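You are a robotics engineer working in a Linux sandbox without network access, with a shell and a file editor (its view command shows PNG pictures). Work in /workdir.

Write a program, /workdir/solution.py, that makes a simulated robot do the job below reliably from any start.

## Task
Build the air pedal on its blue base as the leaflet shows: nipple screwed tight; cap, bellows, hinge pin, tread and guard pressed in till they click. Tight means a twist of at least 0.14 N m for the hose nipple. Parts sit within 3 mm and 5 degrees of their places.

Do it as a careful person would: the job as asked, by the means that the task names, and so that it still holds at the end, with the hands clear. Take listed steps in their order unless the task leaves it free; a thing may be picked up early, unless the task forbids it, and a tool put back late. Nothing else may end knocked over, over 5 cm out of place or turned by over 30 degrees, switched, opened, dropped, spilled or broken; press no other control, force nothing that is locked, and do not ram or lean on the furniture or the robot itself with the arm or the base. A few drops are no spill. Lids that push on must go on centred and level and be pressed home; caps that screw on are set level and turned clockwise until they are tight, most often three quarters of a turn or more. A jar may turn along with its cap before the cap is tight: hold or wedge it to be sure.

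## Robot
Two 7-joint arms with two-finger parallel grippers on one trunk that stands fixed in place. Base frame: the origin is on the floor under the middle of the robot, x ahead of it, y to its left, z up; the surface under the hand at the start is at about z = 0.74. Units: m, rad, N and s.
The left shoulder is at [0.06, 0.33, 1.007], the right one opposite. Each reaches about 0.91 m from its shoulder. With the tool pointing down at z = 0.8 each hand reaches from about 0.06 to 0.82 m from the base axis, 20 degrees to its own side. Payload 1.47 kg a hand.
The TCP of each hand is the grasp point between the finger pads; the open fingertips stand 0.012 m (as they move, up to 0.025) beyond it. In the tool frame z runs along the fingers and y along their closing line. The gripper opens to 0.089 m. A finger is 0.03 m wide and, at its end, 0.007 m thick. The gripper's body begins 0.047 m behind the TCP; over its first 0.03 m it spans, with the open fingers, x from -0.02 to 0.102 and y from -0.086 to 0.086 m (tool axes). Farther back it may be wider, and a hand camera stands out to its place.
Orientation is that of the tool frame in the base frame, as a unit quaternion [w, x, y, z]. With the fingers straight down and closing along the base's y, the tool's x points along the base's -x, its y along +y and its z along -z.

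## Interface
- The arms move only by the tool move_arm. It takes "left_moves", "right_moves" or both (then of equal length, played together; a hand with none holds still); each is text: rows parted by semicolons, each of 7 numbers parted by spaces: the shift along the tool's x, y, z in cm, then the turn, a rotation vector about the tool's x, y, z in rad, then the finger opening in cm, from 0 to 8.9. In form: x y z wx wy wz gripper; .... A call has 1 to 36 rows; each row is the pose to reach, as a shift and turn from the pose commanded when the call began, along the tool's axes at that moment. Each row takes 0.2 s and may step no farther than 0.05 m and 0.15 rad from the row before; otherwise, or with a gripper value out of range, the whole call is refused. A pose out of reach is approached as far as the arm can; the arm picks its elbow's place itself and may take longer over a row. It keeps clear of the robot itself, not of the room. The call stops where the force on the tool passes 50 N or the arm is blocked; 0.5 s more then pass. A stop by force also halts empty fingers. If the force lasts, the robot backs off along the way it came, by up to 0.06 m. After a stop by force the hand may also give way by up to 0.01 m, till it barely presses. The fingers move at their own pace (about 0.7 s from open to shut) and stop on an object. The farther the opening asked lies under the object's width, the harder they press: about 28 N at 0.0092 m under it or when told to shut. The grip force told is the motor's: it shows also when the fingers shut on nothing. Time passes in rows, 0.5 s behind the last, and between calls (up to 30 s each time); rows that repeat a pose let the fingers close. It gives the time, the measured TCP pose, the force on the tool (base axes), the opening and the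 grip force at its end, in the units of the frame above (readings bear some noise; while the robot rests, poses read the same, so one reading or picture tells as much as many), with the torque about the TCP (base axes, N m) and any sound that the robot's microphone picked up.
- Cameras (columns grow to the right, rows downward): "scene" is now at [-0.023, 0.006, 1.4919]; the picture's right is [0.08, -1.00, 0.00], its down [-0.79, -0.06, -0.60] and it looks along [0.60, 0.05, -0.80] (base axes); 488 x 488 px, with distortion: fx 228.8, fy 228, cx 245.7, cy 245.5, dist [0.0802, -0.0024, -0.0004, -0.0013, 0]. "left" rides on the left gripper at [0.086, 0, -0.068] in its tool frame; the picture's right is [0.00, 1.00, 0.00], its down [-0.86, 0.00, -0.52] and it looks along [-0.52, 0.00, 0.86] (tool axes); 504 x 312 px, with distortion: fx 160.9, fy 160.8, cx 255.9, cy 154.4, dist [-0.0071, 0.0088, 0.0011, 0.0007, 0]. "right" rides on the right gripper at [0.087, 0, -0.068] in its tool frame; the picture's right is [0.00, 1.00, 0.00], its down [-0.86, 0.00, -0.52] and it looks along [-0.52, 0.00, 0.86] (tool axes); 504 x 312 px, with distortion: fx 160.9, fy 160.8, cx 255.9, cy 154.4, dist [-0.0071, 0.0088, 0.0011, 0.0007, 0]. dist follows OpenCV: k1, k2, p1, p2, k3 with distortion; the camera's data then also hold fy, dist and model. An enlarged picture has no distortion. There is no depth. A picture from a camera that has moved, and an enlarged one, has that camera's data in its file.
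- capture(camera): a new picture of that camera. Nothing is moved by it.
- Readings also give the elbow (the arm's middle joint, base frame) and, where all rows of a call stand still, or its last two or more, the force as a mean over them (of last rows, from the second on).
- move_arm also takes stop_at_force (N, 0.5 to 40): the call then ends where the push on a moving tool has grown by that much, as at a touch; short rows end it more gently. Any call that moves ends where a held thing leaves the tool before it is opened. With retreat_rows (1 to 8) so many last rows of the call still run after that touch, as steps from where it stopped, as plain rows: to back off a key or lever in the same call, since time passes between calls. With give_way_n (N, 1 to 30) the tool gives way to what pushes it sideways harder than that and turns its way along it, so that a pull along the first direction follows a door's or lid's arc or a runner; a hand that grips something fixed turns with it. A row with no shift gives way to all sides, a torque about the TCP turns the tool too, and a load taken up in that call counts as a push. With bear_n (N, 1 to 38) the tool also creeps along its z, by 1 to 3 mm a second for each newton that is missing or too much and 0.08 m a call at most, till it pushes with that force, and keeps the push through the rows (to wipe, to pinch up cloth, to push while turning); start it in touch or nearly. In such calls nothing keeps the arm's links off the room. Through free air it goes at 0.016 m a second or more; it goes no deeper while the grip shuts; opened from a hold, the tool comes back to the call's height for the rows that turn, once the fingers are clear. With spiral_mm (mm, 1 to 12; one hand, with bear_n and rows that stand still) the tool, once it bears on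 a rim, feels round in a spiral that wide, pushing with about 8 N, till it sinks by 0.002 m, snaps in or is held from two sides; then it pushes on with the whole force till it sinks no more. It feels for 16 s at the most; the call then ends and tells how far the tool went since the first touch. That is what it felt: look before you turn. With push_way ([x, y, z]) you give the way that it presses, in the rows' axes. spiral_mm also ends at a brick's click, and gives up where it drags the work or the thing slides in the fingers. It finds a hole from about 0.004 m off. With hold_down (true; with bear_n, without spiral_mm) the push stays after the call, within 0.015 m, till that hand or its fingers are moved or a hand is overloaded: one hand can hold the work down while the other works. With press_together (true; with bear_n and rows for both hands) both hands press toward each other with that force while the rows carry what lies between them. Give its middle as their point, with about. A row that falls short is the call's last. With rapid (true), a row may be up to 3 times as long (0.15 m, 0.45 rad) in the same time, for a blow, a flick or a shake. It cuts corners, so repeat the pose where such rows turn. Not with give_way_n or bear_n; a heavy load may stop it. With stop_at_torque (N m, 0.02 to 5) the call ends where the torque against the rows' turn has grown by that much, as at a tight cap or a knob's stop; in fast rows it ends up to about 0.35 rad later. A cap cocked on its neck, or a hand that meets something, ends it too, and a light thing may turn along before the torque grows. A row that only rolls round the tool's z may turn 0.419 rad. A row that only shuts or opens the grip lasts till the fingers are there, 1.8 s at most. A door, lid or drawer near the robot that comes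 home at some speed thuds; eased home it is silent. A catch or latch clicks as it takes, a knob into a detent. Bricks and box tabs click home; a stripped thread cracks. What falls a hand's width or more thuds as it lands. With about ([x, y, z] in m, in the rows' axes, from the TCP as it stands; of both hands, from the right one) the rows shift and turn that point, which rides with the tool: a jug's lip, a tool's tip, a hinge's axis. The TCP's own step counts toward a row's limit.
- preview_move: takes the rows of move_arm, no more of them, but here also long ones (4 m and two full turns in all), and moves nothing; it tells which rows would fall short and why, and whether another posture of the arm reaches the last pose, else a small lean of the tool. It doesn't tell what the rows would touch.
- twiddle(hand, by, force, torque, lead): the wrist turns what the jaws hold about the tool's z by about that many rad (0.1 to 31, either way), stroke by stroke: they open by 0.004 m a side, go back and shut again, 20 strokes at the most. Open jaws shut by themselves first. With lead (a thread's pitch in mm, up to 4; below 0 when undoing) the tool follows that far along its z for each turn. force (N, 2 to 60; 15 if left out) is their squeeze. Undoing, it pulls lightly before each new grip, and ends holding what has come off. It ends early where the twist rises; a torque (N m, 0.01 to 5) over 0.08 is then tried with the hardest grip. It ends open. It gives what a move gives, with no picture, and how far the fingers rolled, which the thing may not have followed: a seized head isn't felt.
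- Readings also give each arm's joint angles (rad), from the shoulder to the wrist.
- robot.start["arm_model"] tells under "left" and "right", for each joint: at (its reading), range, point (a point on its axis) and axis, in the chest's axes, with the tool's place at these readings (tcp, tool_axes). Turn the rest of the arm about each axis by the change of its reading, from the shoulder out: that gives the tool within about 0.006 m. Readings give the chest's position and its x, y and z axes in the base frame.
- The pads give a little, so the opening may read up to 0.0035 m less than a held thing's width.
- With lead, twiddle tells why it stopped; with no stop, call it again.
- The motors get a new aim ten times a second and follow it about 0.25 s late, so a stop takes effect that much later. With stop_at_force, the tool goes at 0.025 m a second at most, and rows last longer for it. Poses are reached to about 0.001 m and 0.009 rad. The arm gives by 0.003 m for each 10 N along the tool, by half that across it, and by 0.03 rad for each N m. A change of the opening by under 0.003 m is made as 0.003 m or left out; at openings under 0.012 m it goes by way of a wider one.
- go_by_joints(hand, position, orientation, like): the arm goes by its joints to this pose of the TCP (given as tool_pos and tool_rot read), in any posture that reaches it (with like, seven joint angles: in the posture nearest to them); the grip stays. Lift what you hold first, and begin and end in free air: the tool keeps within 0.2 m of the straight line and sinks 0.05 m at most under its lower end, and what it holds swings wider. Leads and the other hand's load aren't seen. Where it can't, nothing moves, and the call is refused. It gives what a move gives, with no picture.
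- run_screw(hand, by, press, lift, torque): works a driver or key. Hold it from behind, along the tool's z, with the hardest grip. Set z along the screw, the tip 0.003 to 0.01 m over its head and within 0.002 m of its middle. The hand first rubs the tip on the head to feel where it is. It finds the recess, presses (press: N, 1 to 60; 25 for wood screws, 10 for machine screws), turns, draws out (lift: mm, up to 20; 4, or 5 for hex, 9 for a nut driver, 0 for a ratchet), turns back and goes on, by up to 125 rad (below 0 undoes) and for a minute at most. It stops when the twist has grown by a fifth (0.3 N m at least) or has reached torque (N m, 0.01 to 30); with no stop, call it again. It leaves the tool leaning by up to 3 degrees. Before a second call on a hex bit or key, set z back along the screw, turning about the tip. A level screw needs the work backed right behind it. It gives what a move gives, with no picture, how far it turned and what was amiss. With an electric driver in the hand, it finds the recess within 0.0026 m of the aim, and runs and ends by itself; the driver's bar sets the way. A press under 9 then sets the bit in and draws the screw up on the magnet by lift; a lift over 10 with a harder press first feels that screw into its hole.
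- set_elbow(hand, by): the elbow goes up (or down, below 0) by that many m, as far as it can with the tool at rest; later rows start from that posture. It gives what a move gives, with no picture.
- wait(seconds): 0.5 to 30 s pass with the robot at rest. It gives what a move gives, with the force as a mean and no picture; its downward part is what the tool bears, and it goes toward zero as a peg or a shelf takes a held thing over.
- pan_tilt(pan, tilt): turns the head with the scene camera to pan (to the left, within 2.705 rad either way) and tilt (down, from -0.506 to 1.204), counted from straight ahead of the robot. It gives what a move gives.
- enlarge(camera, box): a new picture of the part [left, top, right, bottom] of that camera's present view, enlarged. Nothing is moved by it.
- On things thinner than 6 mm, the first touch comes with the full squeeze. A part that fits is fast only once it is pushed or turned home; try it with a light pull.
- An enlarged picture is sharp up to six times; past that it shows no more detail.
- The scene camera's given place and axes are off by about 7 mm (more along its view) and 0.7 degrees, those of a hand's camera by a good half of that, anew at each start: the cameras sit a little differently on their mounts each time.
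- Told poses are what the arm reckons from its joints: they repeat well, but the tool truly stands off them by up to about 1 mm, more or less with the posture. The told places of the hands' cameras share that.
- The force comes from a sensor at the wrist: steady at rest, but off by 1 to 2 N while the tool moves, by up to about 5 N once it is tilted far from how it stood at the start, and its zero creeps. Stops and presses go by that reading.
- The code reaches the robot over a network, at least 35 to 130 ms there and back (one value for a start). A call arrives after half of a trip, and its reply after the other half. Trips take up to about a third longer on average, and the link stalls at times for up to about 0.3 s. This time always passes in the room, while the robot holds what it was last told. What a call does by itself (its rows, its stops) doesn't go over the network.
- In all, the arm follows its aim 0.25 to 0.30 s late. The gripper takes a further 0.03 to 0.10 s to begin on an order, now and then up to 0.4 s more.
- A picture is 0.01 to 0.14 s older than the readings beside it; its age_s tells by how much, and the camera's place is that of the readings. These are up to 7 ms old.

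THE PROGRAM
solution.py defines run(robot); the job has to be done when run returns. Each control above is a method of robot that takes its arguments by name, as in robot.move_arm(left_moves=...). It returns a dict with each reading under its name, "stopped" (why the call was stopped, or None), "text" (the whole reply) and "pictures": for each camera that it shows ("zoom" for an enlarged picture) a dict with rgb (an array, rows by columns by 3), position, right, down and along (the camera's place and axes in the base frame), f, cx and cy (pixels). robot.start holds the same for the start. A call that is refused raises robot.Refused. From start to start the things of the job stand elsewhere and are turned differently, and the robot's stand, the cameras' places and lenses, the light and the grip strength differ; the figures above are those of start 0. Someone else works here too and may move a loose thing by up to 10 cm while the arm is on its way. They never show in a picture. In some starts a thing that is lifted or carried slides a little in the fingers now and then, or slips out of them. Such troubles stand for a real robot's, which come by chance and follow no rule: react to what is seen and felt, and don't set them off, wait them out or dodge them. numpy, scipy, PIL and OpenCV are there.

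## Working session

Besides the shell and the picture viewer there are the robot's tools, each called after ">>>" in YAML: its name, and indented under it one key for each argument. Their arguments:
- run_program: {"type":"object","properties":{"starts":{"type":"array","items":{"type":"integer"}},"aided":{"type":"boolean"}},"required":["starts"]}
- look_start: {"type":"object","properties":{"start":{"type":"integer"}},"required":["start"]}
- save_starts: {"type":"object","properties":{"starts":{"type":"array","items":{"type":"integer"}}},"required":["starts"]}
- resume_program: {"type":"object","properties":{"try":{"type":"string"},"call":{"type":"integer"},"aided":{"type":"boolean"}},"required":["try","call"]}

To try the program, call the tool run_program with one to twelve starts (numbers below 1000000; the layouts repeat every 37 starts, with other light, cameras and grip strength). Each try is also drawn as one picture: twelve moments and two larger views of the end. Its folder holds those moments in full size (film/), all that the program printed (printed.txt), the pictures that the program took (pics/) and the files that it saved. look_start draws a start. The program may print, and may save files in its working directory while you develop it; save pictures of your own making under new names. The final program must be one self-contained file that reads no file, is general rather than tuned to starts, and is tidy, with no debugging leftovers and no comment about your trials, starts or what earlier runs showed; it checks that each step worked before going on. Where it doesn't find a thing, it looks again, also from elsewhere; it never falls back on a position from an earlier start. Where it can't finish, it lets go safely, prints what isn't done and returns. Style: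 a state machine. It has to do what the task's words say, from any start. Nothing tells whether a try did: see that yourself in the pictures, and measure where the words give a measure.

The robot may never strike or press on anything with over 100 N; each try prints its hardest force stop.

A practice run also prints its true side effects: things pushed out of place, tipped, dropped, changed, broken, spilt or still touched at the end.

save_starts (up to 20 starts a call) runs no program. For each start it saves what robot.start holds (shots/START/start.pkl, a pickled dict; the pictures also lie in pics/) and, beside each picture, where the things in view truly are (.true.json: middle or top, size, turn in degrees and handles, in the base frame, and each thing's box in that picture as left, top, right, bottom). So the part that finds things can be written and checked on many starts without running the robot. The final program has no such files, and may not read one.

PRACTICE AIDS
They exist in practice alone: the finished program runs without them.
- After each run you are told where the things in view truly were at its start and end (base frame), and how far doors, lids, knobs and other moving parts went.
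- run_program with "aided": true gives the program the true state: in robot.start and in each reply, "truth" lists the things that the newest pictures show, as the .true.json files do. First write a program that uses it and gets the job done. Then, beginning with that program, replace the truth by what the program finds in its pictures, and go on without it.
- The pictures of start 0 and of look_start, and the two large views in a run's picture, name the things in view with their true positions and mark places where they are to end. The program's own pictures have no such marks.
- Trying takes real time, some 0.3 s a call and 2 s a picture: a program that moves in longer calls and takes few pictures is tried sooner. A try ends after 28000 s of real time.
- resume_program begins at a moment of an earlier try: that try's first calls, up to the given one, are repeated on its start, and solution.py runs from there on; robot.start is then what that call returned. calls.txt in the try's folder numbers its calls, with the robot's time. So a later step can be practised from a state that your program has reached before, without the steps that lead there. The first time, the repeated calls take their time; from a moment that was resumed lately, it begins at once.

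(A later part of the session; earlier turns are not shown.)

```bash
cd /workdir; cat src/b_shapes.py src/c_arm.py
```

```text
# ----------------------------------------------------------------------------
# What the things look like (mm, each in its own frame)
# ----------------------------------------------------------------------------

SIDES = (1, -1)
BOSS, STUD, POST, SLOT, HINGE = (79, 0), (-29, 0), (14, 13), (26, 48), (-74, 30)
PEG_HOLES = (29, 85)


def mirrored(half):
    return np.vstack([half, np.asarray(half) * [1, -1]])


def oblong(x, y, z):
    return [(x[0], y[0], z), (x[1], y[0], z), (x[1], y[1], z), (x[0], y[1], z)]


def base_shape():
    """Origin under the middle of the plate, x toward the boss."""
    def plate(inset, z):
        half = np.vstack([arc((-87, 48), 12 - inset, 90, 180), arc((49, 48), 12 - inset, 50, 90, 4),
                          arc((79.5, 0), 19.5 - inset, 4, 48)])
        return np.insert(mirrored(half), 2, z, axis=1)

    solids = [Solid(np.vstack([plate(0, 0.5), plate(0, 8), plate(1, 9)]), 1),
              lathe([(6, 9), (6, 16.5), (4.5, 18)], STUD, drawn=1), lathe([(11.9, 9), (11.9, 21)], BOSS),
              lathe([(8, -38), (8, -36)], HINGE, axis=1)]
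    marks = [Mark(ring(4.55, 21, BOSS), UP), Mark(ring(5.3, -38, HINGE, axis=1), (0, -1, 0))]
    for s in SIDES:
        solids += [lathe([(5, 9), (5, 23), (3, 25)], (POST[0], s * POST[1]), drawn=1),
                   block((-4, 56), (s * 41.5, s * 54.5), (9, 23)),
                   prism([(-87, 9), (-61, 9), (-63, 36), (-69, 40), (-79, 40), (-85, 36)], s * 30, s * 36, axis=1),
                   prism([(s * 30, 40), (s * 36, 40), (s * 36, 45)], -79, -69, axis=0)]
        solids += [prism([(-74, 9), (-74, 11.5), (x, 25.3), (x, 9)], s * 21, s * 29.8, axis=1) for x in (-88, -60)]
        marks.append(Mark(oblong((-1.5, 53.5), (s * 44, s * 52), 23), UP))
    return Shape(solids, marks)


def treadle_shape():
    """Origin in the middle of the hinge axis, x toward the toe."""
    solids = [block((0.8, 114), (-28.4, 28.4), (8, 11.7)), block((112, 114.5), (-28, 28), (-13, 8))]
    marks = [Mark(ring(4.8, 11.7, (x, 0)), UP) for x in PEG_HOLES]
    for s in SIDES:
        solids += [lathe([(12.8, s * 25.5), (12.8, s * 28.7)], axis=1),
                   block((12, 112), (s * 25.5, s * 28.4), (1, 8), drawn=1)]
        marks.append(Mark(ring(5, s * 28.7, axis=1), (0, s, 0)))
    return Shape(solids, marks)


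def guard_shape():
    """Origin between the feet, z toward the roof, y from leg to leg."""
    solids = [block((-25, 25), (-40, 40), (92, 95))]
    for s in SIDES:
        solids += [block((-25, 25), (s * 46.5, s * 49.5), (0, 85.5)),
                   prism([(s * 49.5, 85.5), (s * 40, 95), (s * 38.7, 92), (s * 46.5, 84.2)], -25, 25, axis=0)]
    return Shape(solids)


# The round parts have z along their axis, and up once they are fitted.
SHAPES = {
    'base': base_shape(),
    'nipple': Shape([lathe([(3, -9), (4, -8), (4, 0)], drawn=1),
                     lathe([(11, 0), (12.2, 1.3), (12.2, 10.7), (11, 12)], drawn=1),
                     lathe([(3.8, 12), (3.8, 22.5), (2.7, 26)], drawn=1)]),
    'cap': Shape([lathe([(7.4, 0), (7.4, 17), (5.1, 19)], drawn=1)], [Mark(ring(5.2, 0), -UP)]),
    'bellows': Shape([lathe([(19, 0), (22, 4), (22, 22), (17, 29)], drawn=1)]),
    'spring': Shape([lathe([(8.3, 0), (8.3, 29.5)], drawn=1)]),
    'treadle': treadle_shape(),
    'pin': Shape([lathe([(8.66, 0), (8.66, 16)], n=8), lathe([(2, -78), (4, -75), (4, 0)], drawn=1)]),
    'tread': Shape([block((-44, 44), (-24, 24), (3, 12), drawn=1)]),
    'guard': guard_shape(),
    'board': Shape([block((-75, 75), (-55, 55), (0, 9)), lathe([(4, 9), (4, 21)], (-47, 32)),
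                    lathe([(4, 9), (4, 21)], (-2, 32)), lathe([(9, 9), (9, 21)], (48, 30))]),
    'rest': Shape([block((-50, 50), (-34, 34), (0, 8))]
                  + [block((-39, 39), (s * 9, s * 17), (8, 16)) for s in SIDES]),
}

WIDEST = 0.089


def tip_length(opening):
    """How far the fingertips stand beyond the TCP; they swing on links 55 mm long."""
    return np.sqrt(0.055 ** 2 - (opening / 2 - 0.009) ** 2) - 0.030


def hand_balls(opening):
    """Balls (x, y, z, radius, in the tool frame) that cover the hand."""
    half, tip = opening / 2 / MM, tip_length(opening) / MM
    share = opening / WIDEST
    knuckle, elbow = np.array([half + 10, tip - 45]), np.array([45 + 34 * share, -38 - 28 * share])
    finger = list(itertools.product((-14.5, -7, 0, 7, 14.5), (half + 1, half + 5),
                                    tip - np.array([1, 6, 12, 19, 26, 32, 38]), [1]))
    finger += itertools.product((-5, 5), [half + 9.5], tip - np.array([10, 18, 26, 34]), [3])
    finger += itertools.product((-9, 0, 9), [half + 10], tip - np.array([43, 50]), [7])
    finger += [(0, *(knuckle + t * (elbow - knuckle)), 11) for t in (0.33, 0.67, 1)]
    balls = finger + [(x, -y, z, r) for x, y, z, r in finger]
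    for z in (-56, -70, -88, -110, -135):
        depth = np.interp(z, (-155, -47), (30, 13))
        balls += itertools.product((-depth, depth), (-44, -29, -15, 0, 15, 29, 44), [z], [12])
    balls += itertools.product((83, 103), (-7, 7), (-70, -91), [12])
    balls += [(70, 0, -97, 13), (52, 0, -109, 13), (0, 0, -165, 48), (0, 0, -205, 50), (0, 0, -247, 55)]
    return np.array(balls, float) * MM


# ----------------------------------------------------------------------------
# The arms
# ----------------------------------------------------------------------------

class Setback(Exception):
    """A step did not work; it may be tried again."""


class Chain:
    """The kinematics of one arm, for many postures at once."""

    EASY = np.array([0.0, 0.3, 0.0, 1.7, 0.0, 1.2, 0.0])

    def __init__(self, model, chest):
        self.rest = np.array(model['at'])
        self.low, self.high = np.array(model['range']).T
        self.points = carry(chest, model['point'])
        self.axes = unit(np.array(model['axis']) @ chest[:3, :3].T)
        u, _, vt = np.linalg.svd(np.array(model['tool_axes']).T)
        self.tool = chest @ frame(model['tcp'], u @ vt)

    def forward(self, q):
        """Tool poses, and a point on each joint's axis and that axis."""
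        T = np.tile(np.eye(4), (len(q), 1, 1))
        points, axes = [], []
        for point, axis, turn in zip(self.points, self.axes, (q - self.rest).T):
            points.append(T[:, :3, :3] @ point + T[:, :3, 3])
            axes.append(T[:, :3, :3] @ axis)
            step = np.tile(np.eye(4), (len(q), 1, 1))
            step[:, :3, :3] = rot(turn[:, None] * axis)
            step[:, :3, 3] = point - step[:, :3, :3] @ point
            T = T @ step
        return T @ self.tool, np.stack(points, 1), np.stack(axes, 1)

    def inverse(self, poses, seed=None):
        """Postures for the poses, and how strained each is (infinite where there is none)."""
        if seed is None:
            out = poses[:, :3, 3] - 0.2 * poses[:, :3, 2] - self.points[0]
            easy = np.tile(self.EASY, (len(poses), 1))
            easy[:, 0] = -np.arctan2(out[:, 1], out[:, 0])
            q = easy.copy()
            T = self.forward(q)[0]
            q[:, 6] = -rotvec(T[:, :3, :3].transpose(0, 2, 1) @ poses[:, :3, :3])[:, 2]
        else:
            easy = np.broadcast_to(seed, (len(poses), 7))
            q = easy.copy()
        for k in range(26):
            T, points, axes = self.forward(q)
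            miss = np.hstack([poses[:, :3, 3] - T[:, :3, 3],
                              0.3 * rotvec(poses[:, :3, :3] @ T[:, :3, :3].transpose(0, 2, 1))])
            J = np.concatenate([np.cross(axes, T[:, None, :3, 3] - points), 0.3 * axes], 2)
            pull = (easy - q) * [0.2, 0, 0.4, 0, 0.1, 0, 0] * (k < 16)
            want = miss - np.einsum('nji,nj->ni', J, pull)
            damping = (3e-3 if k < 8 else 1e-4) * np.eye(6)
            step = pull + (J @ np.linalg.solve(J.transpose(0, 2, 1) @ J + damping, want[..., None]))[..., 0]
            q += step / np.maximum(1, np.abs(step).max(1, keepdims=True) / 0.5)
        if seed is None:
            q = wrap(q)
        room = np.minimum(q - self.low, self.high - q).min(1)
        strain = (0.1 * np.sum((q[:, [2, 4]] / 1.5) ** 2, 1) + np.maximum(0, 0.6 - room)
                  + 2 * np.maximum(0, 1.0 - q[:, 3]) + np.maximum(0, q[:, 3] - 2.6))
        usable = (np.linalg.norm(miss, axis=1) < 3e-4) & (room > 0.1) & (q[:, 3] > 0.62)
        return q, np.where(usable, strain, np.inf)

    def link_balls(self, q):
        """Balls that cover the forearm."""
        points = self.forward(q)[1]
        share = np.linspace(0, 1, 5)[None, :, None]
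        centres = points[:, None, 5] * (1 - share) + points[:, None, 3] * share
        return np.concatenate([centres, np.full(centres.shape[:2] + (1,), 0.07)], 2)


def between(a, b, share):
    w = rotvec(a[:3, :3].T @ b[:3, :3])
    return frame(a[:3, 3] + share * (b[:3, 3] - a[:3, 3]), a[:3, :3] @ rot(share * w))


def apart(a, b):
    """The distance and the angle between two poses."""
    return np.linalg.norm(a[:3, 3] - b[:3, 3]), np.linalg.norm(rotvec(a[:3, :3].T @ b[:3, :3]))


class Arm:
    """One arm. aim is the pose that it was last told, pose the one that it reads."""

    def __init__(self, robot, side):
        self.robot, self.side = robot, side
        start = robot.start
        chest = frame(start['chest position'], np.array(start['chest axes']).T)
        self.chain = Chain(start['arm_model'][side], chest)
        self.note(start)
        self.aim, self.asked = self.pose, WIDEST
        self.load = None
        self.clicks = 0

    def note(self, reply):
        w, x, y, z = reply[self.side + '_tool_rot']
        self.pose = frame(reply[self.side + '_tool_pos'], Rotation.from_quat([x, y, z, w]).as_matrix())
        self.joints = np.array(reply[self.side + '_joint angles'])
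        self.opening = reply[self.side + '_opening']
        self.force = np.array(reply[self.side + '_contact_force'])
        self.torque = np.array(reply[self.side + '_ft_torque'])
        self.stopped, self.text = reply['stopped'], reply['text']

    def order(self, control, **arguments):
        try:
            self.note(control(**arguments))
        except self.robot.Refused as refusal:
            raise Setback('the %s arm refused: %s' % (self.side, refusal))
        self.clicks += 'click' in self.text

    def play(self, poses, openings=None, **options):
        """Plays the poses as rows. Returns False if it was stopped on the way."""
        openings = np.broadcast_to(self.asked if openings is None else openings, len(poses))
        for first in range(0, len(poses), 36):
            rows = []
            for pose, opening in zip(poses[first:first + 36], openings[first:]):
                step = inv(self.aim) @ pose
                rows.append(' '.join('%.4f' % v for v in (*step[:3, 3] * 100, *rotvec(step[:3, :3]), opening * 100)))
            self.order(self.robot.move_arm, **{self.side + '_moves': ';'.join(rows)}, **options)
            self.asked = opening
            distance, turn = apart(pose, self.pose)
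            adrift = 'bear_n' in options or distance > 0.012 or turn > 0.1
            self.aim = self.pose if self.stopped or adrift else pose
            if self.stopped:
                return False
        return True

    def rows_to(self, goal, pace=0.04, start=None):
        start = self.aim if start is None else start
        distance, turn = apart(start, goal)
        n = max(1, int(np.ceil(max(distance / pace, turn / 0.14))))
        return [between(start, goal, k / n) for k in range(1, n + 1)]

    def line(self, goal, opening=None, pace=0.04, dwell=0, **options):
        return self.play(self.rows_to(goal, pace) + [goal] * dwell, opening, **options)

    def grip(self, opening):
        self.play([self.aim], opening)

    def swing_to(self, goal, posture):
        x, y, z, w = Rotation.from_matrix(goal[:3, :3]).as_quat()
        self.order(self.robot.go_by_joints, hand=self.side, position=goal[:3, 3].tolist(),
                   orientation=[w, x, y, z], like=posture.tolist())
        self.aim = self.pose if self.stopped else goal
        return not self.stopped
```

```bash
cd /workdir; cat src/d_plan.py
```

```text
# ----------------------------------------------------------------------------
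# The bench, and how to move over it
# ----------------------------------------------------------------------------

TABLE = 0.74
DOWNWARD = np.diag([-1.0, 1.0, -1.0])
PLAY = 0.018
ROUND = ('nipple', 'cap', 'bellows', 'spring', 'pin')


def on_side(height):
    """A thing lying with its x up and its z along the bench's x."""
    return frame((0, 0, height * MM), rot_z(np.pi) @ rot_y(-np.pi / 2))


def on_head(height):
    return frame((0, 0, height * MM), rot_x(np.pi))


# The ways in which each thing can rest on a level top.
RESTS = {
    'base': [frame()], 'board': [frame()], 'rest': [frame()], 'tread': [frame()],
    'nipple': [on_side(12.2)], 'cap': [on_side(7.4), frame(), on_head(19)],
    'bellows': [frame(), on_side(22)], 'spring': [frame(), on_side(8.3)],
    'treadle': [frame((0, 0, 13 * MM))], 'pin': [on_side(8)], 'guard': [on_side(25), frame()],
}

# A way to pinch a part, in its frame. The hand comes along toward, or slopes from that about the closing
# axis (degrees); its lowest corner sinks so far past the point (mm).
Pinch = collections.namedtuple('Pinch', 'point closing toward width slopes sink')
X, Y, Z = np.eye(3)
LEANS = (0, 14, -14, 28, -28, 42, -42)
PINCHES = {
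    'nipple': [Pinch((0, 0, z), Y, -X, 24.4, (0, 25, 45, -25, -34, -46, -52), 10) for z in (9, 12, 18)]
              + [Pinch((0, 0, 7), Y, -Z, 24.4, (0, 12, 24), 5.5)],
    'cap': [Pinch((0, 0, z), Y, -X, 14.8, (0, 25, 45, -25, -33, -46, -52), 5.5) for z in (11, 14)]
           + [Pinch((0, 0, 13), Y, -Z, 14.8, (0, 14, 28), 8), Pinch((0, 0, 7), Y, Z, 14.8, (0, -33, -46), 8)],
    'bellows': [Pinch((0, 0, 15), Y, -Z, 44, (0, 14, 28, 42), 9), Pinch((0, 0, 17), Y, -X, 44, (0, -34, -50), 10)],
    'spring': [Pinch((0, 0, 22), Y, -Z, 16.6, (0, 14, 28, 42), 9),
               Pinch((0, 0, 23), Y, -X, 16.6, (0, -25, -33, -46, -52), 6)],
    'pin': [Pinch((0, 0, z), Y, -X, 16, (0, -12), 5.8) for z in (19, 22)],
    'treadle': [Pinch((x, 0, 7), Y, -Z, 56.8, LEANS, 9) for x in (55, 42, 70)],
    'tread': [Pinch((x, 0, 8), Y, -Z, 48, LEANS, 5) for x in (0, 15)],
    'guard': [Pinch((14, s * 48, 55), Y, -X, 3, (0, 25, 45, -20, -32, -46), 12) for s in SIDES]
             + [Pinch((14, 0, 93.5), Z, -X, 3, LEANS, 12), Pinch((0, 0, 88), X, -Z, 50, LEANS[:5], 10)],
}

# Where each part sits in the base's frame.
SEATS = {
    'nipple': [frame((BOSS[0] * MM, 0, 23 * MM))],
    'cap': [frame((BOSS[0] * MM, 0, 35 * MM))],
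    'bellows': [frame((STUD[0] * MM, 0, 9 * MM))],
    'spring': [frame((POST[0] * MM, s * POST[1] * MM, 9 * MM)) for s in SIDES],
    'treadle': [frame((HINGE[0] * MM, 0, HINGE[1] * MM))],
    'pin': [frame((HINGE[0] * MM, -38 * MM, HINGE[1] * MM), rot_z(-np.pi / 2) @ on_side(0)[:3, :3])],
    'tread': [frame((-17 * MM, 0, 38.7 * MM))],
    'guard': [frame((SLOT[0] * MM, 0, 9 * MM))],
}


def twins(kind):
    """The poses of a part, in its own frame, in which it looks and works the same."""
    count = 16 if kind in ROUND else 2 if kind in ('tread', 'guard') else 1
    turns = [frame(R=rot_z(2 * np.pi * k / count)) for k in range(count)]
    if kind == 'spring':
        turns += [on_head(29.5) @ T for T in turns]
    return np.array(turns)


@functools.lru_cache(None)
def holds(kind):
    """All ways to hold a part: poses of the tool in its frame, the widths and how poor each is."""
    found = []
    for rank, pinch in enumerate(PINCHES[kind]):
        balls = hand_balls(pinch.width * MM + PLAY)
        for slope, side in itertools.product(rad(pinch.slopes), SIDES):
            y, z = side * pinch.closing, rot(slope * pinch.closing) @ pinch.toward
            R = np.stack([np.cross(y, z), y, z], 1)
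            lean = abs(slope)
            across = (14.5 - pinch.sink * np.sin(lean)) * min(1, lean / rad(25))
            depth = (pinch.sink - (14.5 - across) * np.sin(lean)) / np.cos(lean)
            on_pad = np.array([across * np.sign(R[:, 0] @ pinch.toward), 0, tip_length(pinch.width * MM) / MM - depth])
            pose = frame((pinch.point - R @ on_pad) * MM, R)
            if (SHAPES[kind].gap(carry(pose, balls[:, :3])) > balls[:, 3] + 0.002).all():
                found.append((pose, pinch.width * MM, 0.04 * rank + 0.5 * lean))
    return [np.array(column) for column in zip(*found)]


class Thing:
    def __init__(self, kind, pose):
        self.kind, self.shape, self.pose = kind, SHAPES[kind], pose
        self.fitted = False

    @property
    def middle(self):
        return carry(self.pose, self.shape.middle)


def place_balls(poses, balls):
    centres = balls[:, :3] @ poses[:, :3, :3].transpose(0, 2, 1) + poses[:, None, :3, 3]
    return np.concatenate([centres, np.broadcast_to(balls[:, 3:], centres.shape[:2] + (1,))], 2)


def backed(poses, distance):
    """Tool poses drawn back along their fingers."""
    return poses @ frame((0, 0, -distance))


Plan = collections.namedtuple('Plan', 'cost arm width tool stopover')


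class Bench:
    """What stands where, and how much room that leaves for a hand."""

    def __init__(self):
        self.things = []
        self.surroundings = []

    def fence(self, base):
        """Keeps the hands off the leaflet behind the base and off the other jobs at its sides."""
        leaflet = prism([(198, 0), (400, 0), (400, 270), (315, 270)], -215, 255, axis=1)
        motor = block((40, 400), (-800, -415), (0, 190))
        side_job = block((20, 120), (430, 900), (0, 220))
        side_parts = block((-300, 120), (440, 900), (0, 35))
        self.surroundings = [(Shape([solid]), frame(base.pose[:3, 3])) for solid in (leaflet, motor, side_job, side_parts)]

    def obstacles(self, without=()):
        return self.surroundings + [(t.shape, t.pose) for t in self.things if t not in without]

    def gaps(self, balls, without=(), enough=0.01):
        """For each set of balls, its clearance from the table and from every obstacle."""
        flat = balls.reshape(-1, 4)
        lows, highs = (np.ascontiguousarray(flat.T[:3] + s * (flat[:, 3] + enough)) for s in (-1, 1))
        gaps = [(balls[..., 2] - balls[..., 3]).min(1) - TABLE]
        for shape, pose in self.obstacles(without):
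            corners = carry(pose, shape.corners)
            near = np.nonzero(((lows < corners.max(0)[:, None]) & (highs > corners.min(0)[:, None])).all(0))[0]
            gap = np.full(len(flat), enough)
            if len(near):
                radii = flat[near, 3]
                gap[near] = shape.gap(carry(inv(pose), flat[near, :3]), radii + enough) - radii
            gaps.append(gap.reshape(balls.shape[:2]).min(1))
        return np.stack(gaps, 1)

    def crowding(self, poses, opening, without=()):
        """How tight it is for a hand at each pose: 0 if free, infinite if it would touch."""
        gaps = self.gaps(place_balls(poses, hand_balls(opening)), without)
        cost = np.sum(np.maximum(0, 1 - gaps / np.r_[0.004, [0.010] * (gaps.shape[1] - 1)]) ** 2, 1)
        return np.where(gaps.min(1) > 0.0012, cost, np.inf)

    def effort(self, arm, poses):
        """The strain of an arm at each pose, infinite if it cannot be there."""
        postures, strain = arm.chain.inverse(poses)
        free = self.gaps(arm.chain.link_balls(postures)).min(1) > 0.005
        off_trunk = backed(poses, 0.25)[:, 0, 3] > 0.22
        return np.where(free & off_trunk, strain, np.inf)

    def access(self, arm, thing, poses, widths, rise):
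        """The cost of taking or leaving a thing with the tool at each pose; it comes or goes by rise."""
        cost = np.where(poses[:, 2, 2] < -0.3, 0.0, np.inf)
        if thing.kind in ROUND:
            cost[np.abs(poses[:, 2, 1]) > 0.1] = np.inf
        lifted = poses.copy()
        lifted[:, :3, 3] += rise
        for width in np.unique(widths):
            wide = min(width + PLAY, WIDEST)
            for where, opening in ((poses, width), (poses, wide), (backed(poses, 0.03), wide), (lifted, width)):
                todo = np.nonzero((widths == width) & np.isfinite(cost))[0]
                if len(todo):
                    cost[todo] += 0.4 * self.crowding(where[todo], opening, [thing])
        for where in (poses, lifted, backed(poses, 0.06)):
            todo = np.nonzero(np.isfinite(cost))[0]
            if len(todo):
                cost[todo] += 0.4 * self.effort(arm, where[todo])
        return cost

    def costs(self, arm, thing, places, which, rise=0.05 * UP):
        """For a thing at each of the places and each chosen hold: the least cost, and that tool pose."""
        poses, widths, _ = holds(thing.kind)
        tools = places[:, None, None] @ twins(thing.kind)[None, None] @ poses[which][None, :, None]
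        widths = np.broadcast_to(widths[which][None, :, None], tools.shape[:3])
        cost = self.access(arm, thing, tools.reshape(-1, 4, 4), widths.ravel(), rise).reshape(tools.shape[:3])
        best = cost.argmin(2)
        return cost.min(2), np.take_along_axis(tools, best[..., None, None, None], 2)[:, :, 0]

    def options(self, arms, thing, place, rise=0.05 * UP):
        """For each arm: the cost of every hold of a thing at a place, and the tool poses."""
        faults = holds(thing.kind)[2]
        found = {}
        for arm in arms:
            cost, tools = self.costs(arm, thing, place[None], np.arange(len(faults)), rise)
            found[arm] = cost[0] + faults / 2, tools[0]
        return found

    def free_places(self, thing):
        """Poses in which a thing could be put down in the open, handy for the arms."""
        spots = np.array([(x, y, TABLE) for x in np.arange(0.42, 0.66, 0.03) for y in np.arange(-0.42, 0.43, 0.03)])
        obstacles = self.obstacles([thing])
        room = np.min([shape.gap(carry(inv(pose), spots + 0.005 * UP)) for shape, pose in obstacles], axis=0)
        room -= thing.shape.radius
        chosen = []
        for side in SIDES:
            merit = np.minimum(room, 0.07) - 0.12 * np.linalg.norm(spots[:, :2] - (0.5, side * 0.22), axis=1)
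            best = np.where((room > 0.01) & (spots[:, 1] * side > 0), merit, -np.inf)
            chosen += [spots[best.argmax()]] * bool(np.isfinite(best.max()))
        places = []
        for spot, rest in itertools.product(chosen, RESTS[thing.kind]):
            centred = shifted(rest, -carry(rest, thing.shape.middle) * [1, 1, 0])
            count = 1 if thing.kind in ROUND and abs(rest[2, 2]) > 0.5 else 12
            places += [frame(spot, rot_z(2 * np.pi * k / count)) @ centred for k in range(count)]
        return np.array(places)

    def plan(self, arms, thing, seat, rise, placing):
        """How to take a thing so that one of the placing arms can bring it to its seat.

        If no good hold serves both ends, the plan leads to a place where it can be taken anew."""
        take, leave = self.options(arms, thing, thing.pose), self.options(placing, thing, seat, rise)
        widths = holds(thing.kind)[1]
        plans = []
        for arm in placing:
            total = take[arm][0] + leave[arm][0]
            k = total.argmin()
            plans.append(Plan(total[k], arm, widths[k], take[arm][1][k], None))
        places = self.free_places(thing) if min(plans, key=lambda p: p.cost).cost > 1.6 else []
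        if len(places):
            onward = np.full(len(places), np.inf)
            for arm in placing:
                which = np.argsort(leave[arm][0])[:40:2]
                onward = np.minimum(onward, (self.costs(arm, thing, places, which)[0] + leave[arm][0][which]).min(1))
            good = np.argsort(onward)[:8]
            for arm in arms:
                which = np.argsort(take[arm][0])[:20]
                total = self.costs(arm, thing, places[good], which)[0] + take[arm][0][which]
                total = 0.5 * total + onward[good, None] + 0.8
                i, j = np.unravel_index(total.argmin(), total.shape)
                plans.append(Plan(total[i, j], arm, widths[which[j]], take[arm][1][which[j]], places[good[i]]))
        best = min(plans, key=lambda p: p.cost)
        if not np.isfinite(best.cost):
            raise Setback('no hand can take the ' + thing.kind)
        return best

    def route(self, arm, start, end, splits=3):
        """Postures through which an arm gets from start to end with room to spare."""
        path = np.linspace(start, end, 25)
        poses = arm.chain.forward(path)[0]
        balls = hand_balls(arm.opening)
        if arm.load is not None:
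            corners = carry(inv(arm.hold), arm.load.shape.corners[::3])
            balls = np.vstack([balls, np.insert(corners, 3, 0.002, axis=1)])
        balls = np.concatenate([place_balls(poses, balls), arm.chain.link_balls(path)], 1)
        gaps = self.gaps(balls, [arm.load], 0.03).min(1)
        places = poses[:, :3, 3]
        tight = gaps.min() < min(0.02, 0.8 * gaps[0], 0.8 * gaps[-1])
        sags = places[:, 2].min() < min(places[0, 2], places[-1, 2]) - 0.035
        strays = np.linalg.norm(places - np.linspace(places[0], places[-1], 25), axis=1).max() > 0.17
        if not (tight or sags or strays or np.abs(end - start).max() > 2.8):
            return [end]
        k = int(np.clip(gaps.argmin(), 3, 21)) if tight else 12
        middle = np.linspace(places[0], places[-1], 25)[k]
        for rise in (0.02, 0.06, 0.11, 0.18) if splits else ():
            place = (places[k] + middle) / 2
            place[2] = max(places[k, 2], middle[2]) + rise
            via, strain = arm.chain.inverse(frame(place, poses[k, :3, :3])[None], path[k])
            if np.isfinite(strain[0]):
                legs = [self.route(arm, a, b, splits - 1) for a, b in ((start, via[0]), (via[0], end))]
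                if all(legs):
                    return legs[0] + legs[1]
        return []

    def travel(self, arm, goal):
        """Takes a hand through free air to a pose."""
        postures, strain = arm.chain.inverse(goal[None])
        stages = self.route(arm, arm.joints, postures[0]) if np.isfinite(strain[0]) else []
        if not stages:
            raise Setback('the %s arm has no free way' % arm.side)
        for k, posture in enumerate(stages, 1):
            if not arm.swing_to(goal if k == len(stages) else arm.chain.forward(posture[None])[0][0], posture):
                raise Setback('the %s arm was stopped: %s' % (arm.side, arm.stopped))

    def park(self, arm):
        side = 1 if arm.side == 'left' else -1
        goal = frame((0.33, side * 0.47, 0.98), rot_z(side * np.pi / 2) @ DOWNWARD)
        if apart(arm.pose, goal)[0] > 0.02:
            self.travel(arm, goal)
```

```bash
cd /workdir; cat dev/ld.py dev/truthpose.py dev/x0.py dev/x3.py dev/mk.sh dev/planall.py
```

```text
import sys,json,glob,os,pickle,time
sys.path.insert(0,'/workdir')
for f in sorted(glob.glob('/workdir/src/[a-y]_*.py')): exec(compile(open(f).read(),f,'exec'))
np.set_printoptions(precision=4,suppress=True,linewidth=170)
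class Fake:
    class Refused(Exception): pass
    def __init__(s,n): s.start=pickle.load(open(f'/workdir/shots/{n}/start.pkl','rb'))
exec(open('/workdir/dev/truthpose.py').read())
from tr import truth
_s=open('/workdir/dev/vt.py').read(); exec(_s[_s.index('def load'):])


KIND={'pedal base':'base','hose nipple':'nipple','dust cap':'cap','air bellows':'bellows','return spring':'spring','pedal treadle':'treadle','hinge pin':'pin','ribbed tread':'tread','toe guard':'guard','pedal parts board':'board','tread rest':'rest'}
def true_things(items):
    out=[]; seen=set()
    byaw=[t['yaw'] for t in items if t['name']=='pedal parts board']
    for t in items:
        k=KIND.get(t['name'])
        if not k or (k,tuple(t['centre'])) in seen: continue
        seen.add((k,tuple(t['centre'])))
        y=rad(t['yaw']); lying=t['tilt']>45; mid=SHAPES[k].middle.copy()
        L=on_side(0)[:3,:3]
        if k=='base': R=rot_z(y+np.pi/2); mid=np.array([0,0,0.023])
        elif k=='nipple' and t['yaw']==-70: R=rot_z(rad(-160))@L
        elif k=='nipple': R=rot_z(y)@L if lying else np.eye(3)
        elif k=='cap': R=rot_z(y+np.pi)@L if lying else np.eye(3)
        elif k=='spring': R=rot_z(y)@L if lying else np.eye(3)
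        elif k=='bellows': R=np.eye(3)
        elif k=='treadle': R=rot_z(y+np.pi/2); mid=np.array([0.051,0,0])
        elif k=='pin': R=rot_z(rad(byaw[0]) if byaw else y)@L
        elif k=='guard': R=rot_z(y-np.pi/2)@rot_y(np.pi/2)@rot_z(np.pi) if lying else rot_z(y+np.pi/2)
        elif k=='tread': R=rot_z(y+(np.pi/2 if t['size'][0]<t['size'][1] else 0)); mid=np.array([0,0,0.0065])
        elif k=='rest': R=rot_z(y+(np.pi/2 if t['size'][0]<t['size'][1] else 0))
        else: R=rot_z(y)
        p=np.array(t['centre'])-R@mid
        if k in('base','board','rest'): p[2]=TABLE
        th=Thing(k,frame(p,R)); th.raw=t; out.append(th)
    return out


import time, pickle
np.set_printoptions(precision=4,suppress=True,linewidth=170)
def extra(text):
    return ' | '.join(l for l in text.split('\n') if not l.startswith(('t:','left_','right_','chest','head','left joints','right joints')))
class Lab:
    def __init__(s,robot):
        s.robot=robot; s.arms=[Arm(robot,'left'),Arm(robot,'right')]; s.L,s.R=s.arms
        s.bench=Bench(); s.items={}; s.base=None
        for a in s.arms: a.asked=a.opening if a.opening>0.085 else a.asked
    def see(s,show=()):
        r=s.robot.capture(camera='scene'); items=r['truth']
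        new=true_things(items); kinds={t.kind for t in new}
        s.bench.things=new+[t for t in s.bench.things if t.kind not in kinds]
        for t in s.bench.things:
            if t.kind in show: print('  TRUE',t.kind,t.raw['centre'],'yaw',t.raw['yaw'],'tilt',t.raw['tilt'],t.raw['foot_top_z'])
        b=s.get('base')
        if b:
            s.base=b
            if not s.bench.surroundings: s.bench.fence(b)
    def get(s,kind,i=0):
        l=[t for t in s.bench.things if t.kind==kind]
        return l[i] if len(l)>i else None
    def st(s,arm,tag):
        print('%s %s: pos %s err %s F %s M %s open %.4f %s | %s'%(tag,arm.side[0],arm.pose[:3,3],((arm.pose[:3,3]-arm.aim[:3,3])*1000).round(1),arm.force,arm.torque,arm.opening,'STOP' if arm.stopped else '',extra(arm.text)[:330]))
    def zoom(s,arm,P,half=42,show=()):
        if arm is None:
            cam='scene'; v=View(s.robot.start['pictures']['scene']); v.dist=s.robot.start['pictures']['scene'].get('dist'); u=v.project(np.array(P))+0.5; hw=hh=half; W=H=488
        else:
            cam=arm.side; d=carry(inv(arm.pose),P)-[0.0865,0,-0.068]
            x,y,z=d[1],d@np.array([-0.8561,0,-0.5169]),d@np.array([-0.5169,0,0.8561])
            u=[252+161*x/z,156+161*y/z]; hw=half; hh=half*312/504; W,H=504,312
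        a=np.clip(u[0],hw,W-hw); b=np.clip(u[1],hh,H-hh)
        r=s.robot.enlarge(camera=cam,box=[int(round(k)) for k in(a-hw,b-hh,a+hw,b+hh)])
        for t in true_things(r.get('truth',[])):
            if t.kind in show: print('  TRUE',t.kind,t.raw['centre'],'yaw',t.raw['yaw'],'tilt',t.raw['tilt'],t.raw['foot_top_z'])
        return r
    def best(s,thing,seat,arms,rise=0.05*UP):
        take=s.bench.options(arms,thing,thing.pose); leave=s.bench.options(arms,thing,seat,rise)
        c=[((take[a][0]+leave[a][0]).min(),i) for i,a in enumerate(arms)]; a=arms[min(c)[1]]
        k=(take[a][0]+leave[a][0]).argmin(); print('plan',thing.kind,a.side,k,min(c)[0],desc(take[a][1][k]),'|',desc(leave[a][1][k]))
        return a,holds(thing.kind)[1][k],take[a][1][k],leave[a][1][k]
    def pick(s,arm,thing,width,tool,squeeze=0.012):
        s.bench.travel(arm,backed(tool,0.06)); arm.line(arm.aim,min(width+PLAY,WIDEST),dwell=2); s.zoom(arm,thing.middle,max(42,thing.shape.radius*1300))
        arm.line(tool,pace=0.02); s.st(arm,'down'); arm.grip(max(0,width-squeeze)); s.st(arm,'grip')
        arm.load=thing; arm.hold=inv(thing.pose)@tool
        arm.line(shifted(tool,0.06*UP),dwell=1); s.st(arm,'lift')
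    def lookat(s,arm,P,yaw,elev,dist,half=42,show=()):
        d=rot_z(rad(yaw))@np.array([np.cos(rad(elev)),0,-np.sin(rad(elev))]); R=rot_z(rad(yaw))@rot_y(-rad(max(0,45-elev)))@DOWNWARD
        s.bench.travel(arm,frame(np.array(P)-dist*d-R@[0.0865,0,-0.068],R)); arm.play([arm.aim]*2); s.zoom(arm,P,half,show)
def desc(T):
    return 'tilt %3d yaw %4d cam%s'%(np.degrees(angle(T[:3,2],-UP)),np.degrees(heading(-T[:3,0])),'^' if T[2,0]>0.01 else 'v')
def fetch(s,kind,seat,arms=None,i=0,rise=0.05*UP):
    for _ in range(3):
        s.see(); t=s.get(kind,i)
        arm,w,tool,place=s.best(t,seat,arms or s.arms,rise)
        for o in s.arms:
            if o is not arm: s.bench.park(o)
        s.pick(arm,t,w,tool)
        if abs(arm.opening-w)<0.004 and arm.opening>0.001: return arm,t,w,place
        arm.load=None; arm.grip(0.04); s.bench.park(arm)
def curve(s,arm,start,way,n,step=0.001,limit=32):
    f0=arm.force.copy(); out=[]
    for k in range(1,n+1):
        arm.play([shifted(start,way*step*k)]); f=arm.force-f0
        out.append('%.1f:%.1f(%.0f)%s'%((arm.pose[:3,3]-start[:3,3])@way*1000,-f@way,np.linalg.norm(f-(f@way)*way),extra(arm.text)))
        if -f@way>limit or arm.stopped: break
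    print('curve',' '.join(out))
def presser(P,yaw=180,tilt=0):
    R=rot_z(rad(yaw))@rot_y(rad(tilt))@DOWNWARD
    return frame(np.array(P)-R@[14.5*MM*np.sign(-R[2,0])*(tilt!=0),0,tip_length(0)],R)
def run(robot):
    s=Lab(robot); b=s.bench; s.L.asked=0.036
    s.zoom(s.R,[0.672,0.005,0.768]); s.L.line(shifted(s.L.aim,0.06*UP)); s.zoom(s.R,[0.672,0.005,0.768])
    s.see()
    for a in s.arms: b.park(a)
    s.see(); N=s.get('nipple').pose[:3,3]; seat=frame((N[0],N[1],0.775))
    arm,t,w,place=fetch(s,'cap',shifted(seat,0.004*UP)); place=shifted(place,-0.004*UP)
    s.zoom(arm,carry(arm.pose,[0,0,0.018]),50,['cap'])
    b.travel(arm,shifted(place,0.05*UP)); arm.line(shifted(place,0.017*UP),dwell=2); s.zoom(arm,carry(seat,[0,0,0.01]),60,['cap','nipple'])
    other=s.arms[arm is s.L]; s.lookat(other,carry(seat,[0,0,0.008]),90 if other is s.R else -90,15,0.2)
    curve(s,arm,arm.aim,-UP,22,limit=25); s.zoom(other,carry(seat,[0,0,0.008]),42,['cap','nipple'])
    arm.grip(w+0.012); arm.load=None; arm.line(backed(arm.aim,0.06),dwell=1); s.zoom(other,carry(seat,[0,0,0.008]),42,['cap','nipple'])
    b.park(other)
    s.see(); seat=s.base.pose@SEATS['bellows'][0]
    arm,t,w,place=fetch(s,'bellows',seat); s.zoom(arm,carry(arm.pose,[0,0,0.018]),70,['bellows'])
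    b.travel(arm,shifted(place,0.05*UP)); arm.line(shifted(place,0.012*UP),dwell=2); s.zoom(arm,carry(seat,[0,0,0.01]),100,['bellows'])
    curve(s,arm,arm.aim,-UP,20,limit=25); s.zoom(arm,carry(seat,[0,0,0.01]),100,['bellows','base'])
    arm.grip(w+0.012); arm.load=None; arm.line(backed(arm.aim,0.06),dwell=1); s.zoom(arm,carry(seat,[0,0,0.01]),70,['bellows','base'])
    for i in (0,1):
        b.park(arm); s.see(); seat=s.base.pose@SEATS['spring'][i]
        k=[j for j,t in enumerate([t for t in b.things if t.kind=='spring']) if t.pose[2,3]<0.745][0]
        arm,t,w,place=fetch(s,'spring',seat,i=k); s.zoom(arm,carry(arm.pose,[0,0,0.018]),70,['spring'])
        b.travel(arm,shifted(place,0.06*UP)); arm.line(shifted(place,0.019*UP),dwell=2); s.zoom(arm,carry(seat,[0,0,0.02]),80)
        curve(s,arm,arm.aim,-UP,12,0.002,limit=8)
        arm.grip(w+0.008); arm.load=None; arm.line(backed(arm.aim,0.06),dwell=1); s.zoom(arm,carry(seat,[0,0,0.01]),70,['spring','base'])
#!/bin/bash
cat /workdir/src/[a-y]_*.py "$@" > /workdir/solution.py
exec(open('/workdir/dev/ld.py').read())
BASES={11:(0.644,0.05),18:(0.694,0.05),25:(0.644,0.0),30:(0.644,-0.05)}
def world(s):
    th=true_things(truth(s))
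    if not any(t.kind=='base' for t in th): th.append(Thing('base',frame((*BASES[s],TABLE))))
    b=Bench(); b.things=th; base=[t for t in th if t.kind=='base'][0]; b.fence(base)
    return b,base
def desc(T):
    return 'tilt %3d yaw %4d cam%s'%(np.degrees(angle(T[:3,2],-UP)),np.degrees(heading(-T[:3,0])),'^' if T[2,0]>0.01 else 'v')
if __name__=='__main__':
  for s in map(int,sys.argv[1:]):
    r=Fake(s); arms=[Arm(r,'left'),Arm(r,'right')]; b,base=world(s); out=[]; t0=time.time()
    for kind in SEATS:
        for t,seat in zip([t for t in b.things if t.kind==kind],SEATS[kind]):
            seat=base.pose@seat; rise=0.05*UP if kind!='pin' else np.array([0,-0.08,0])
            try:
                p=b.plan(arms,t,seat,rise,arms if kind!='pin' else arms[1:])
                o='%s %s%.1f'%(kind[:7],p.arm.side[0],p.cost)
                if p.stopover is not None:
                    t.pose=p.stopover; p=b.plan(arms,t,seat,rise,arms if kind!='pin' else arms[1:]); o+='>%s%.1f%s'%(p.arm.side[0],p.cost,'!' if p.stopover is not None else '')
            except Setback as e: o=kind+' NONE'
            out.append(o); t.pose=seat
    print(s,'%.0fs'%(time.time()-t0),' | '.join(out),flush=True)
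```

View /workdir/start0/pics/000_scene.png

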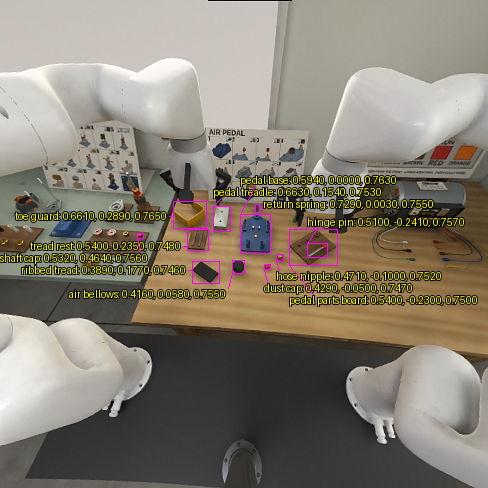

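```bash
cd /workdir; cat tr.py; cat dev/vt.py dev/mont.py; ls runs; ls runs/021_start0 runs/021_start0/pics; cat runs/021_start0/printed.txt; tail -30 runs/021_start0/calls.txt | cut -c1-200; ls runs/00[3-9]*/pics | head -100
```

```text
import json,sys
def truth(s):
    out={}
    for c in ('scene','left','right'):
        for t in json.load(open(f'shots/{s}/pics/000_{c}.true.json'))['things']:
            out[(t['name'],tuple(t['centre']))]=t
    return list(out.values())
if __name__=='__main__':
    names=set()
    for s in range(37):
        for t in truth(s): names.add(t['name'])
    for n in sorted(names):
        print('==',n)
        for s in range(37):
            for t in truth(s):
                if t['name']==n: print(s,t['centre'],t['size'],t['yaw'],t['tilt'],t['foot_top_z'],{k:v for k,v in t.items() if k not in('name','centre','size','yaw','tilt','foot_top_z','box')} or '')
import sys,json,glob,os
sys.path.insert(0,'/workdir')
exec(open('/workdir/src/a_geom.py').read())
np.set_printoptions(precision=4,suppress=True,linewidth=170)
def load(path,mount=None):
    path=path[:-4] if path.endswith('.png') else path
    d=json.load(open(path+'.json')); d['rgb']=cv2.imread(path+'.png')[...,::-1].copy()
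    v=View(d,mount); v.name=os.path.basename(path); return v
def pic(run,n,mount=None):
    return load(glob.glob(f'/workdir/runs/{run:03d}_*/pics/{n:03d}_*.png')[0],mount)
def overlay(v,items,sc=2,covers=(),spacing=3):
    im=cv2.resize(v.rgb[...,::-1],None,fx=sc,fy=sc,interpolation=cv2.INTER_CUBIC)
    for sh,T in items:
        o=Outline(v,sh,T,[c for c in list(items)+list(covers) if c[1] is not T],spacing)
        for p in (o.pixels+0.5)*sc-0.5: cv2.circle(im,(int(round(p[0]*4)),int(round(p[1]*4))),3,(255,0,255),-1,cv2.LINE_AA,2)
    if v.height!=v.width: im=im[::-1,::-1].copy()
    cv2.putText(im,getattr(v,'name',''),(3,12),0,0.4,(0,0,255),1)
    return im
def tile(ims,cols,out='/tmp/m.png'):
    H=max(i.shape[0] for i in ims); W=max(i.shape[1] for i in ims); n=(len(ims)+cols-1)//cols
    M=np.zeros((n*H,cols*W,3),np.uint8)
    for k,i in enumerate(ims): M[k//cols*H:k//cols*H+i.shape[0],k%cols*W:k%cols*W+i.shape[1]]=i
    cv2.imwrite(out,M)
def rectify(v,T,xr,yr,res=5,grid=10):
    # plane z=0 of frame T; x right, y up
    xs=np.arange(xr[0],xr[1],1/res); ys=np.arange(yr[1],yr[0],-1/res)
    X,Y=np.meshgrid(xs,ys); P=carry(T,np.stack([X,Y,0*X],-1)*MM)
    p=v.project(P).astype(np.float32)
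    im=cv2.remap(v.rgb[...,::-1].copy(),p[...,0],p[...,1],cv2.INTER_CUBIC)
    o=im.copy()
    for x in range(int(np.ceil(xr[0]/grid))*grid,xr[1],grid):
        u=int((x-xr[0])*res); cv2.line(o,(u,0),(u,len(ys)),(0,0,0),1); cv2.putText(im,str(x),(u+1,10),0,0.35,(0,0,255),1)
    for y in range(int(np.ceil(yr[0]/grid))*grid,yr[1],grid):
        u=int((yr[1]-y)*res); cv2.line(o,(0,u),(len(xs),u),(0,0,0),1); cv2.putText(im,str(y),(1,u-1),0,0.35,(0,0,255),1)
    return cv2.addWeighted(im,0.7,o,0.3,0)
import sys,glob,cv2,numpy as np
# usage: mont.py out cols scale [r] files...
out=sys.argv[1]; cols=int(sys.argv[2]); sc=float(sys.argv[3]); fs=sys.argv[4:]
rot=fs[0]=='r'
if rot: fs=fs[1:]
ims=[]
for f in fs:
    im=cv2.imread(f)
    if rot and im.shape[0]!=im.shape[1]: im=im[::-1,::-1].copy()
    im=cv2.resize(im,None,fx=sc,fy=sc,interpolation=cv2.INTER_CUBIC if sc>1 else cv2.INTER_AREA)
    cv2.putText(im,f.split('/')[-1][:-4],(3,12),0,0.4,(255,0,255),1); ims.append(im)
H=max(i.shape[0] for i in ims); W=max(i.shape[1] for i in ims)
n=(len(ims)+cols-1)//cols
M=np.zeros((n*H,cols*W,3),np.uint8)
for k,i in enumerate(ims): M[k//cols*H:k//cols*H+i.shape[0],k%cols*W:k%cols*W+i.shape[1]]=i
cv2.imwrite(out,M)
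003_start0
004_start0
005_start0
006_start0
007_start0
008_start0
009_start0
010_start0
010_start1
010_start2
010_start3
010_start4
010_start5
011_start0
012_start0
013_start0
014_start0
015_start0
016_start0
017_start0
018_start0
019_start0
020_start0
021_start0
runs/021_start0:
calls.txt
film
film.png
pics
printed.txt
solution.py

runs/021_start0/pics:
111_zoom.json
111_zoom.png
112_zoom.json
112_zoom.png
114_zoom.json
114_zoom.png
115_scene.json
115_scene.png
120_scene.json
120_scene.png
121_scene.json
121_scene.png
126_zoom.json
126_zoom.png
130_zoom.json
130_zoom.png
plan cap left 0 inf tilt   0 yaw  -69 camv | tilt  90 yaw -180 cam^
down l: pos [ 0.4282 -0.0484  0.7662] err [-0.3  0.2 -0.3] F [ 0.  -0.2 -0.4] M [0.04 0.01 0.01] open 0.0329  | 
grip l: pos [ 0.4282 -0.0484  0.7663] err [-0.3  0.2 -0.2] F [ 0.   0.  -0.1] M [0.02 0.01 0.01] open 0.0148  | 
lift l: pos [ 0.4282 -0.0486  0.8267] err [-0.3 -0.   0.2] F [ 0.  -0.1  0. ] M [ 0.02  0.01 -0.01] open 0.0148  | 
  TRUE cap [0.429, -0.05, 0.808] yaw -157.0 tilt 90 [0.8, 0.815]
Traceback (most recent call last):
  File "solution.py", line 972, in run
    b.travel(arm,shifted(place,0.05*UP)); arm.line(shifted(place,0.017*UP),dwell=2); s.zoom(arm,carry(seat,[0,0,0.01]),60,['cap','nipple'])
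    ~~~~~~~~^^^^^^^^^^^^^^^^^^^^^^^^^^^^
  File "solution.py", line 854, in travel
    raise Setback('the %s arm has no free way' % arm.side)
<run_path>.Setback: the left arm has no free way
75 106.4 s move_arm
76 107.4 s move_arm
77 108.4 s move_arm
78 109.4 s move_arm
79 110.4 s move_arm
80 111.4 s move_arm
81 112.4 s move_arm
82 113.4 s move_arm
83 114.4 s move_arm
84 115.5 s move_arm
85 116.5 s move_arm
86 117.5 s move_arm
87 117.5 s enlarge
88 117.6 s enlarge
89 118.6 s move_arm
90 118.7 s enlarge
91 118.7 s capture
92 121.4 s go_by_joints
93 124.0 s go_by_joints
94 126.7 s go_by_joints
95 126.8 s capture
96 126.8 s capture
97 131.1 s go_by_joints
98 134.4 s go_by_joints
99 135.6 s move_arm
100 135.7 s enlarge
101 137.1 s move_arm
102 138.3 s move_arm
103 139.5 s move_arm
104 139.5 s enlarge
runs/003_start0/pics:
000_left.json
000_left.png
000_right.json
000_right.png
000_scene.json
000_scene.png
001_zoom.json
001_zoom.png
002_zoom.json
002_zoom.png
003_zoom.json
003_zoom.png
004_zoom.json
004_zoom.png
005_zoom.json
005_zoom.png
006_zoom.json
006_zoom.png
007_zoom.json
007_zoom.png
008_zoom.json
008_zoom.png
009_left.json
009_left.png

runs/004_start0/pics:
000_left.json
000_left.png
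000_right.json
000_right.png
000_scene.json
000_scene.png
003_left.json
003_left.png
004_zoom.json
004_zoom.png
005_zoom.json
005_zoom.png
006_zoom.json
006_zoom.png
007_zoom.json
007_zoom.png
008_zoom.json
008_zoom.png
009_zoom.json
009_zoom.png
012_left.json
012_left.png
013_zoom.json
013_zoom.png
014_zoom.json
014_zoom.png
015_zoom.json
015_zoom.png
016_zoom.json
016_zoom.png
017_zoom.json
017_zoom.png
018_zoom.json
018_zoom.png

runs/005_start0/pics:
000_left.json
000_left.png
000_right.json
000_right.png
000_scene.json
000_scene.png
004_zoom.json
004_zoom.png
005_zoom.json
005_zoom.png
006_zoom.json
006_zoom.png
007_zoom.json
007_zoom.png
009_zoom.json
009_zoom.png
010_zoom.json
010_zoom.png
011_zoom.json
011_zoom.png
015_zoom.json
015_zoom.png
016_zoom.json
016_zoom.png
018_zoom.json
018_zoom.png
020_zoom.json
020_zoom.png
022_zoom.json
022_zoom.png
025_zoom.json
025_zoom.png
027_zoom.json
027_zoom.png
029_zoom.json
029_zoom.png
```

```bash
cd /workdir; python3 dev/mont.py /tmp/m.png 3 1 r runs/003_start0/pics/00[1-6]_zoom.png; python3 dev/mont.py /tmp/m2.png 3 1 r runs/021_start0/pics/1{11,12,14,26,30}_zoom.png runs/004_start0/pics/0{04,05,06,07}_zoom.png
```

```text
(no output)
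```

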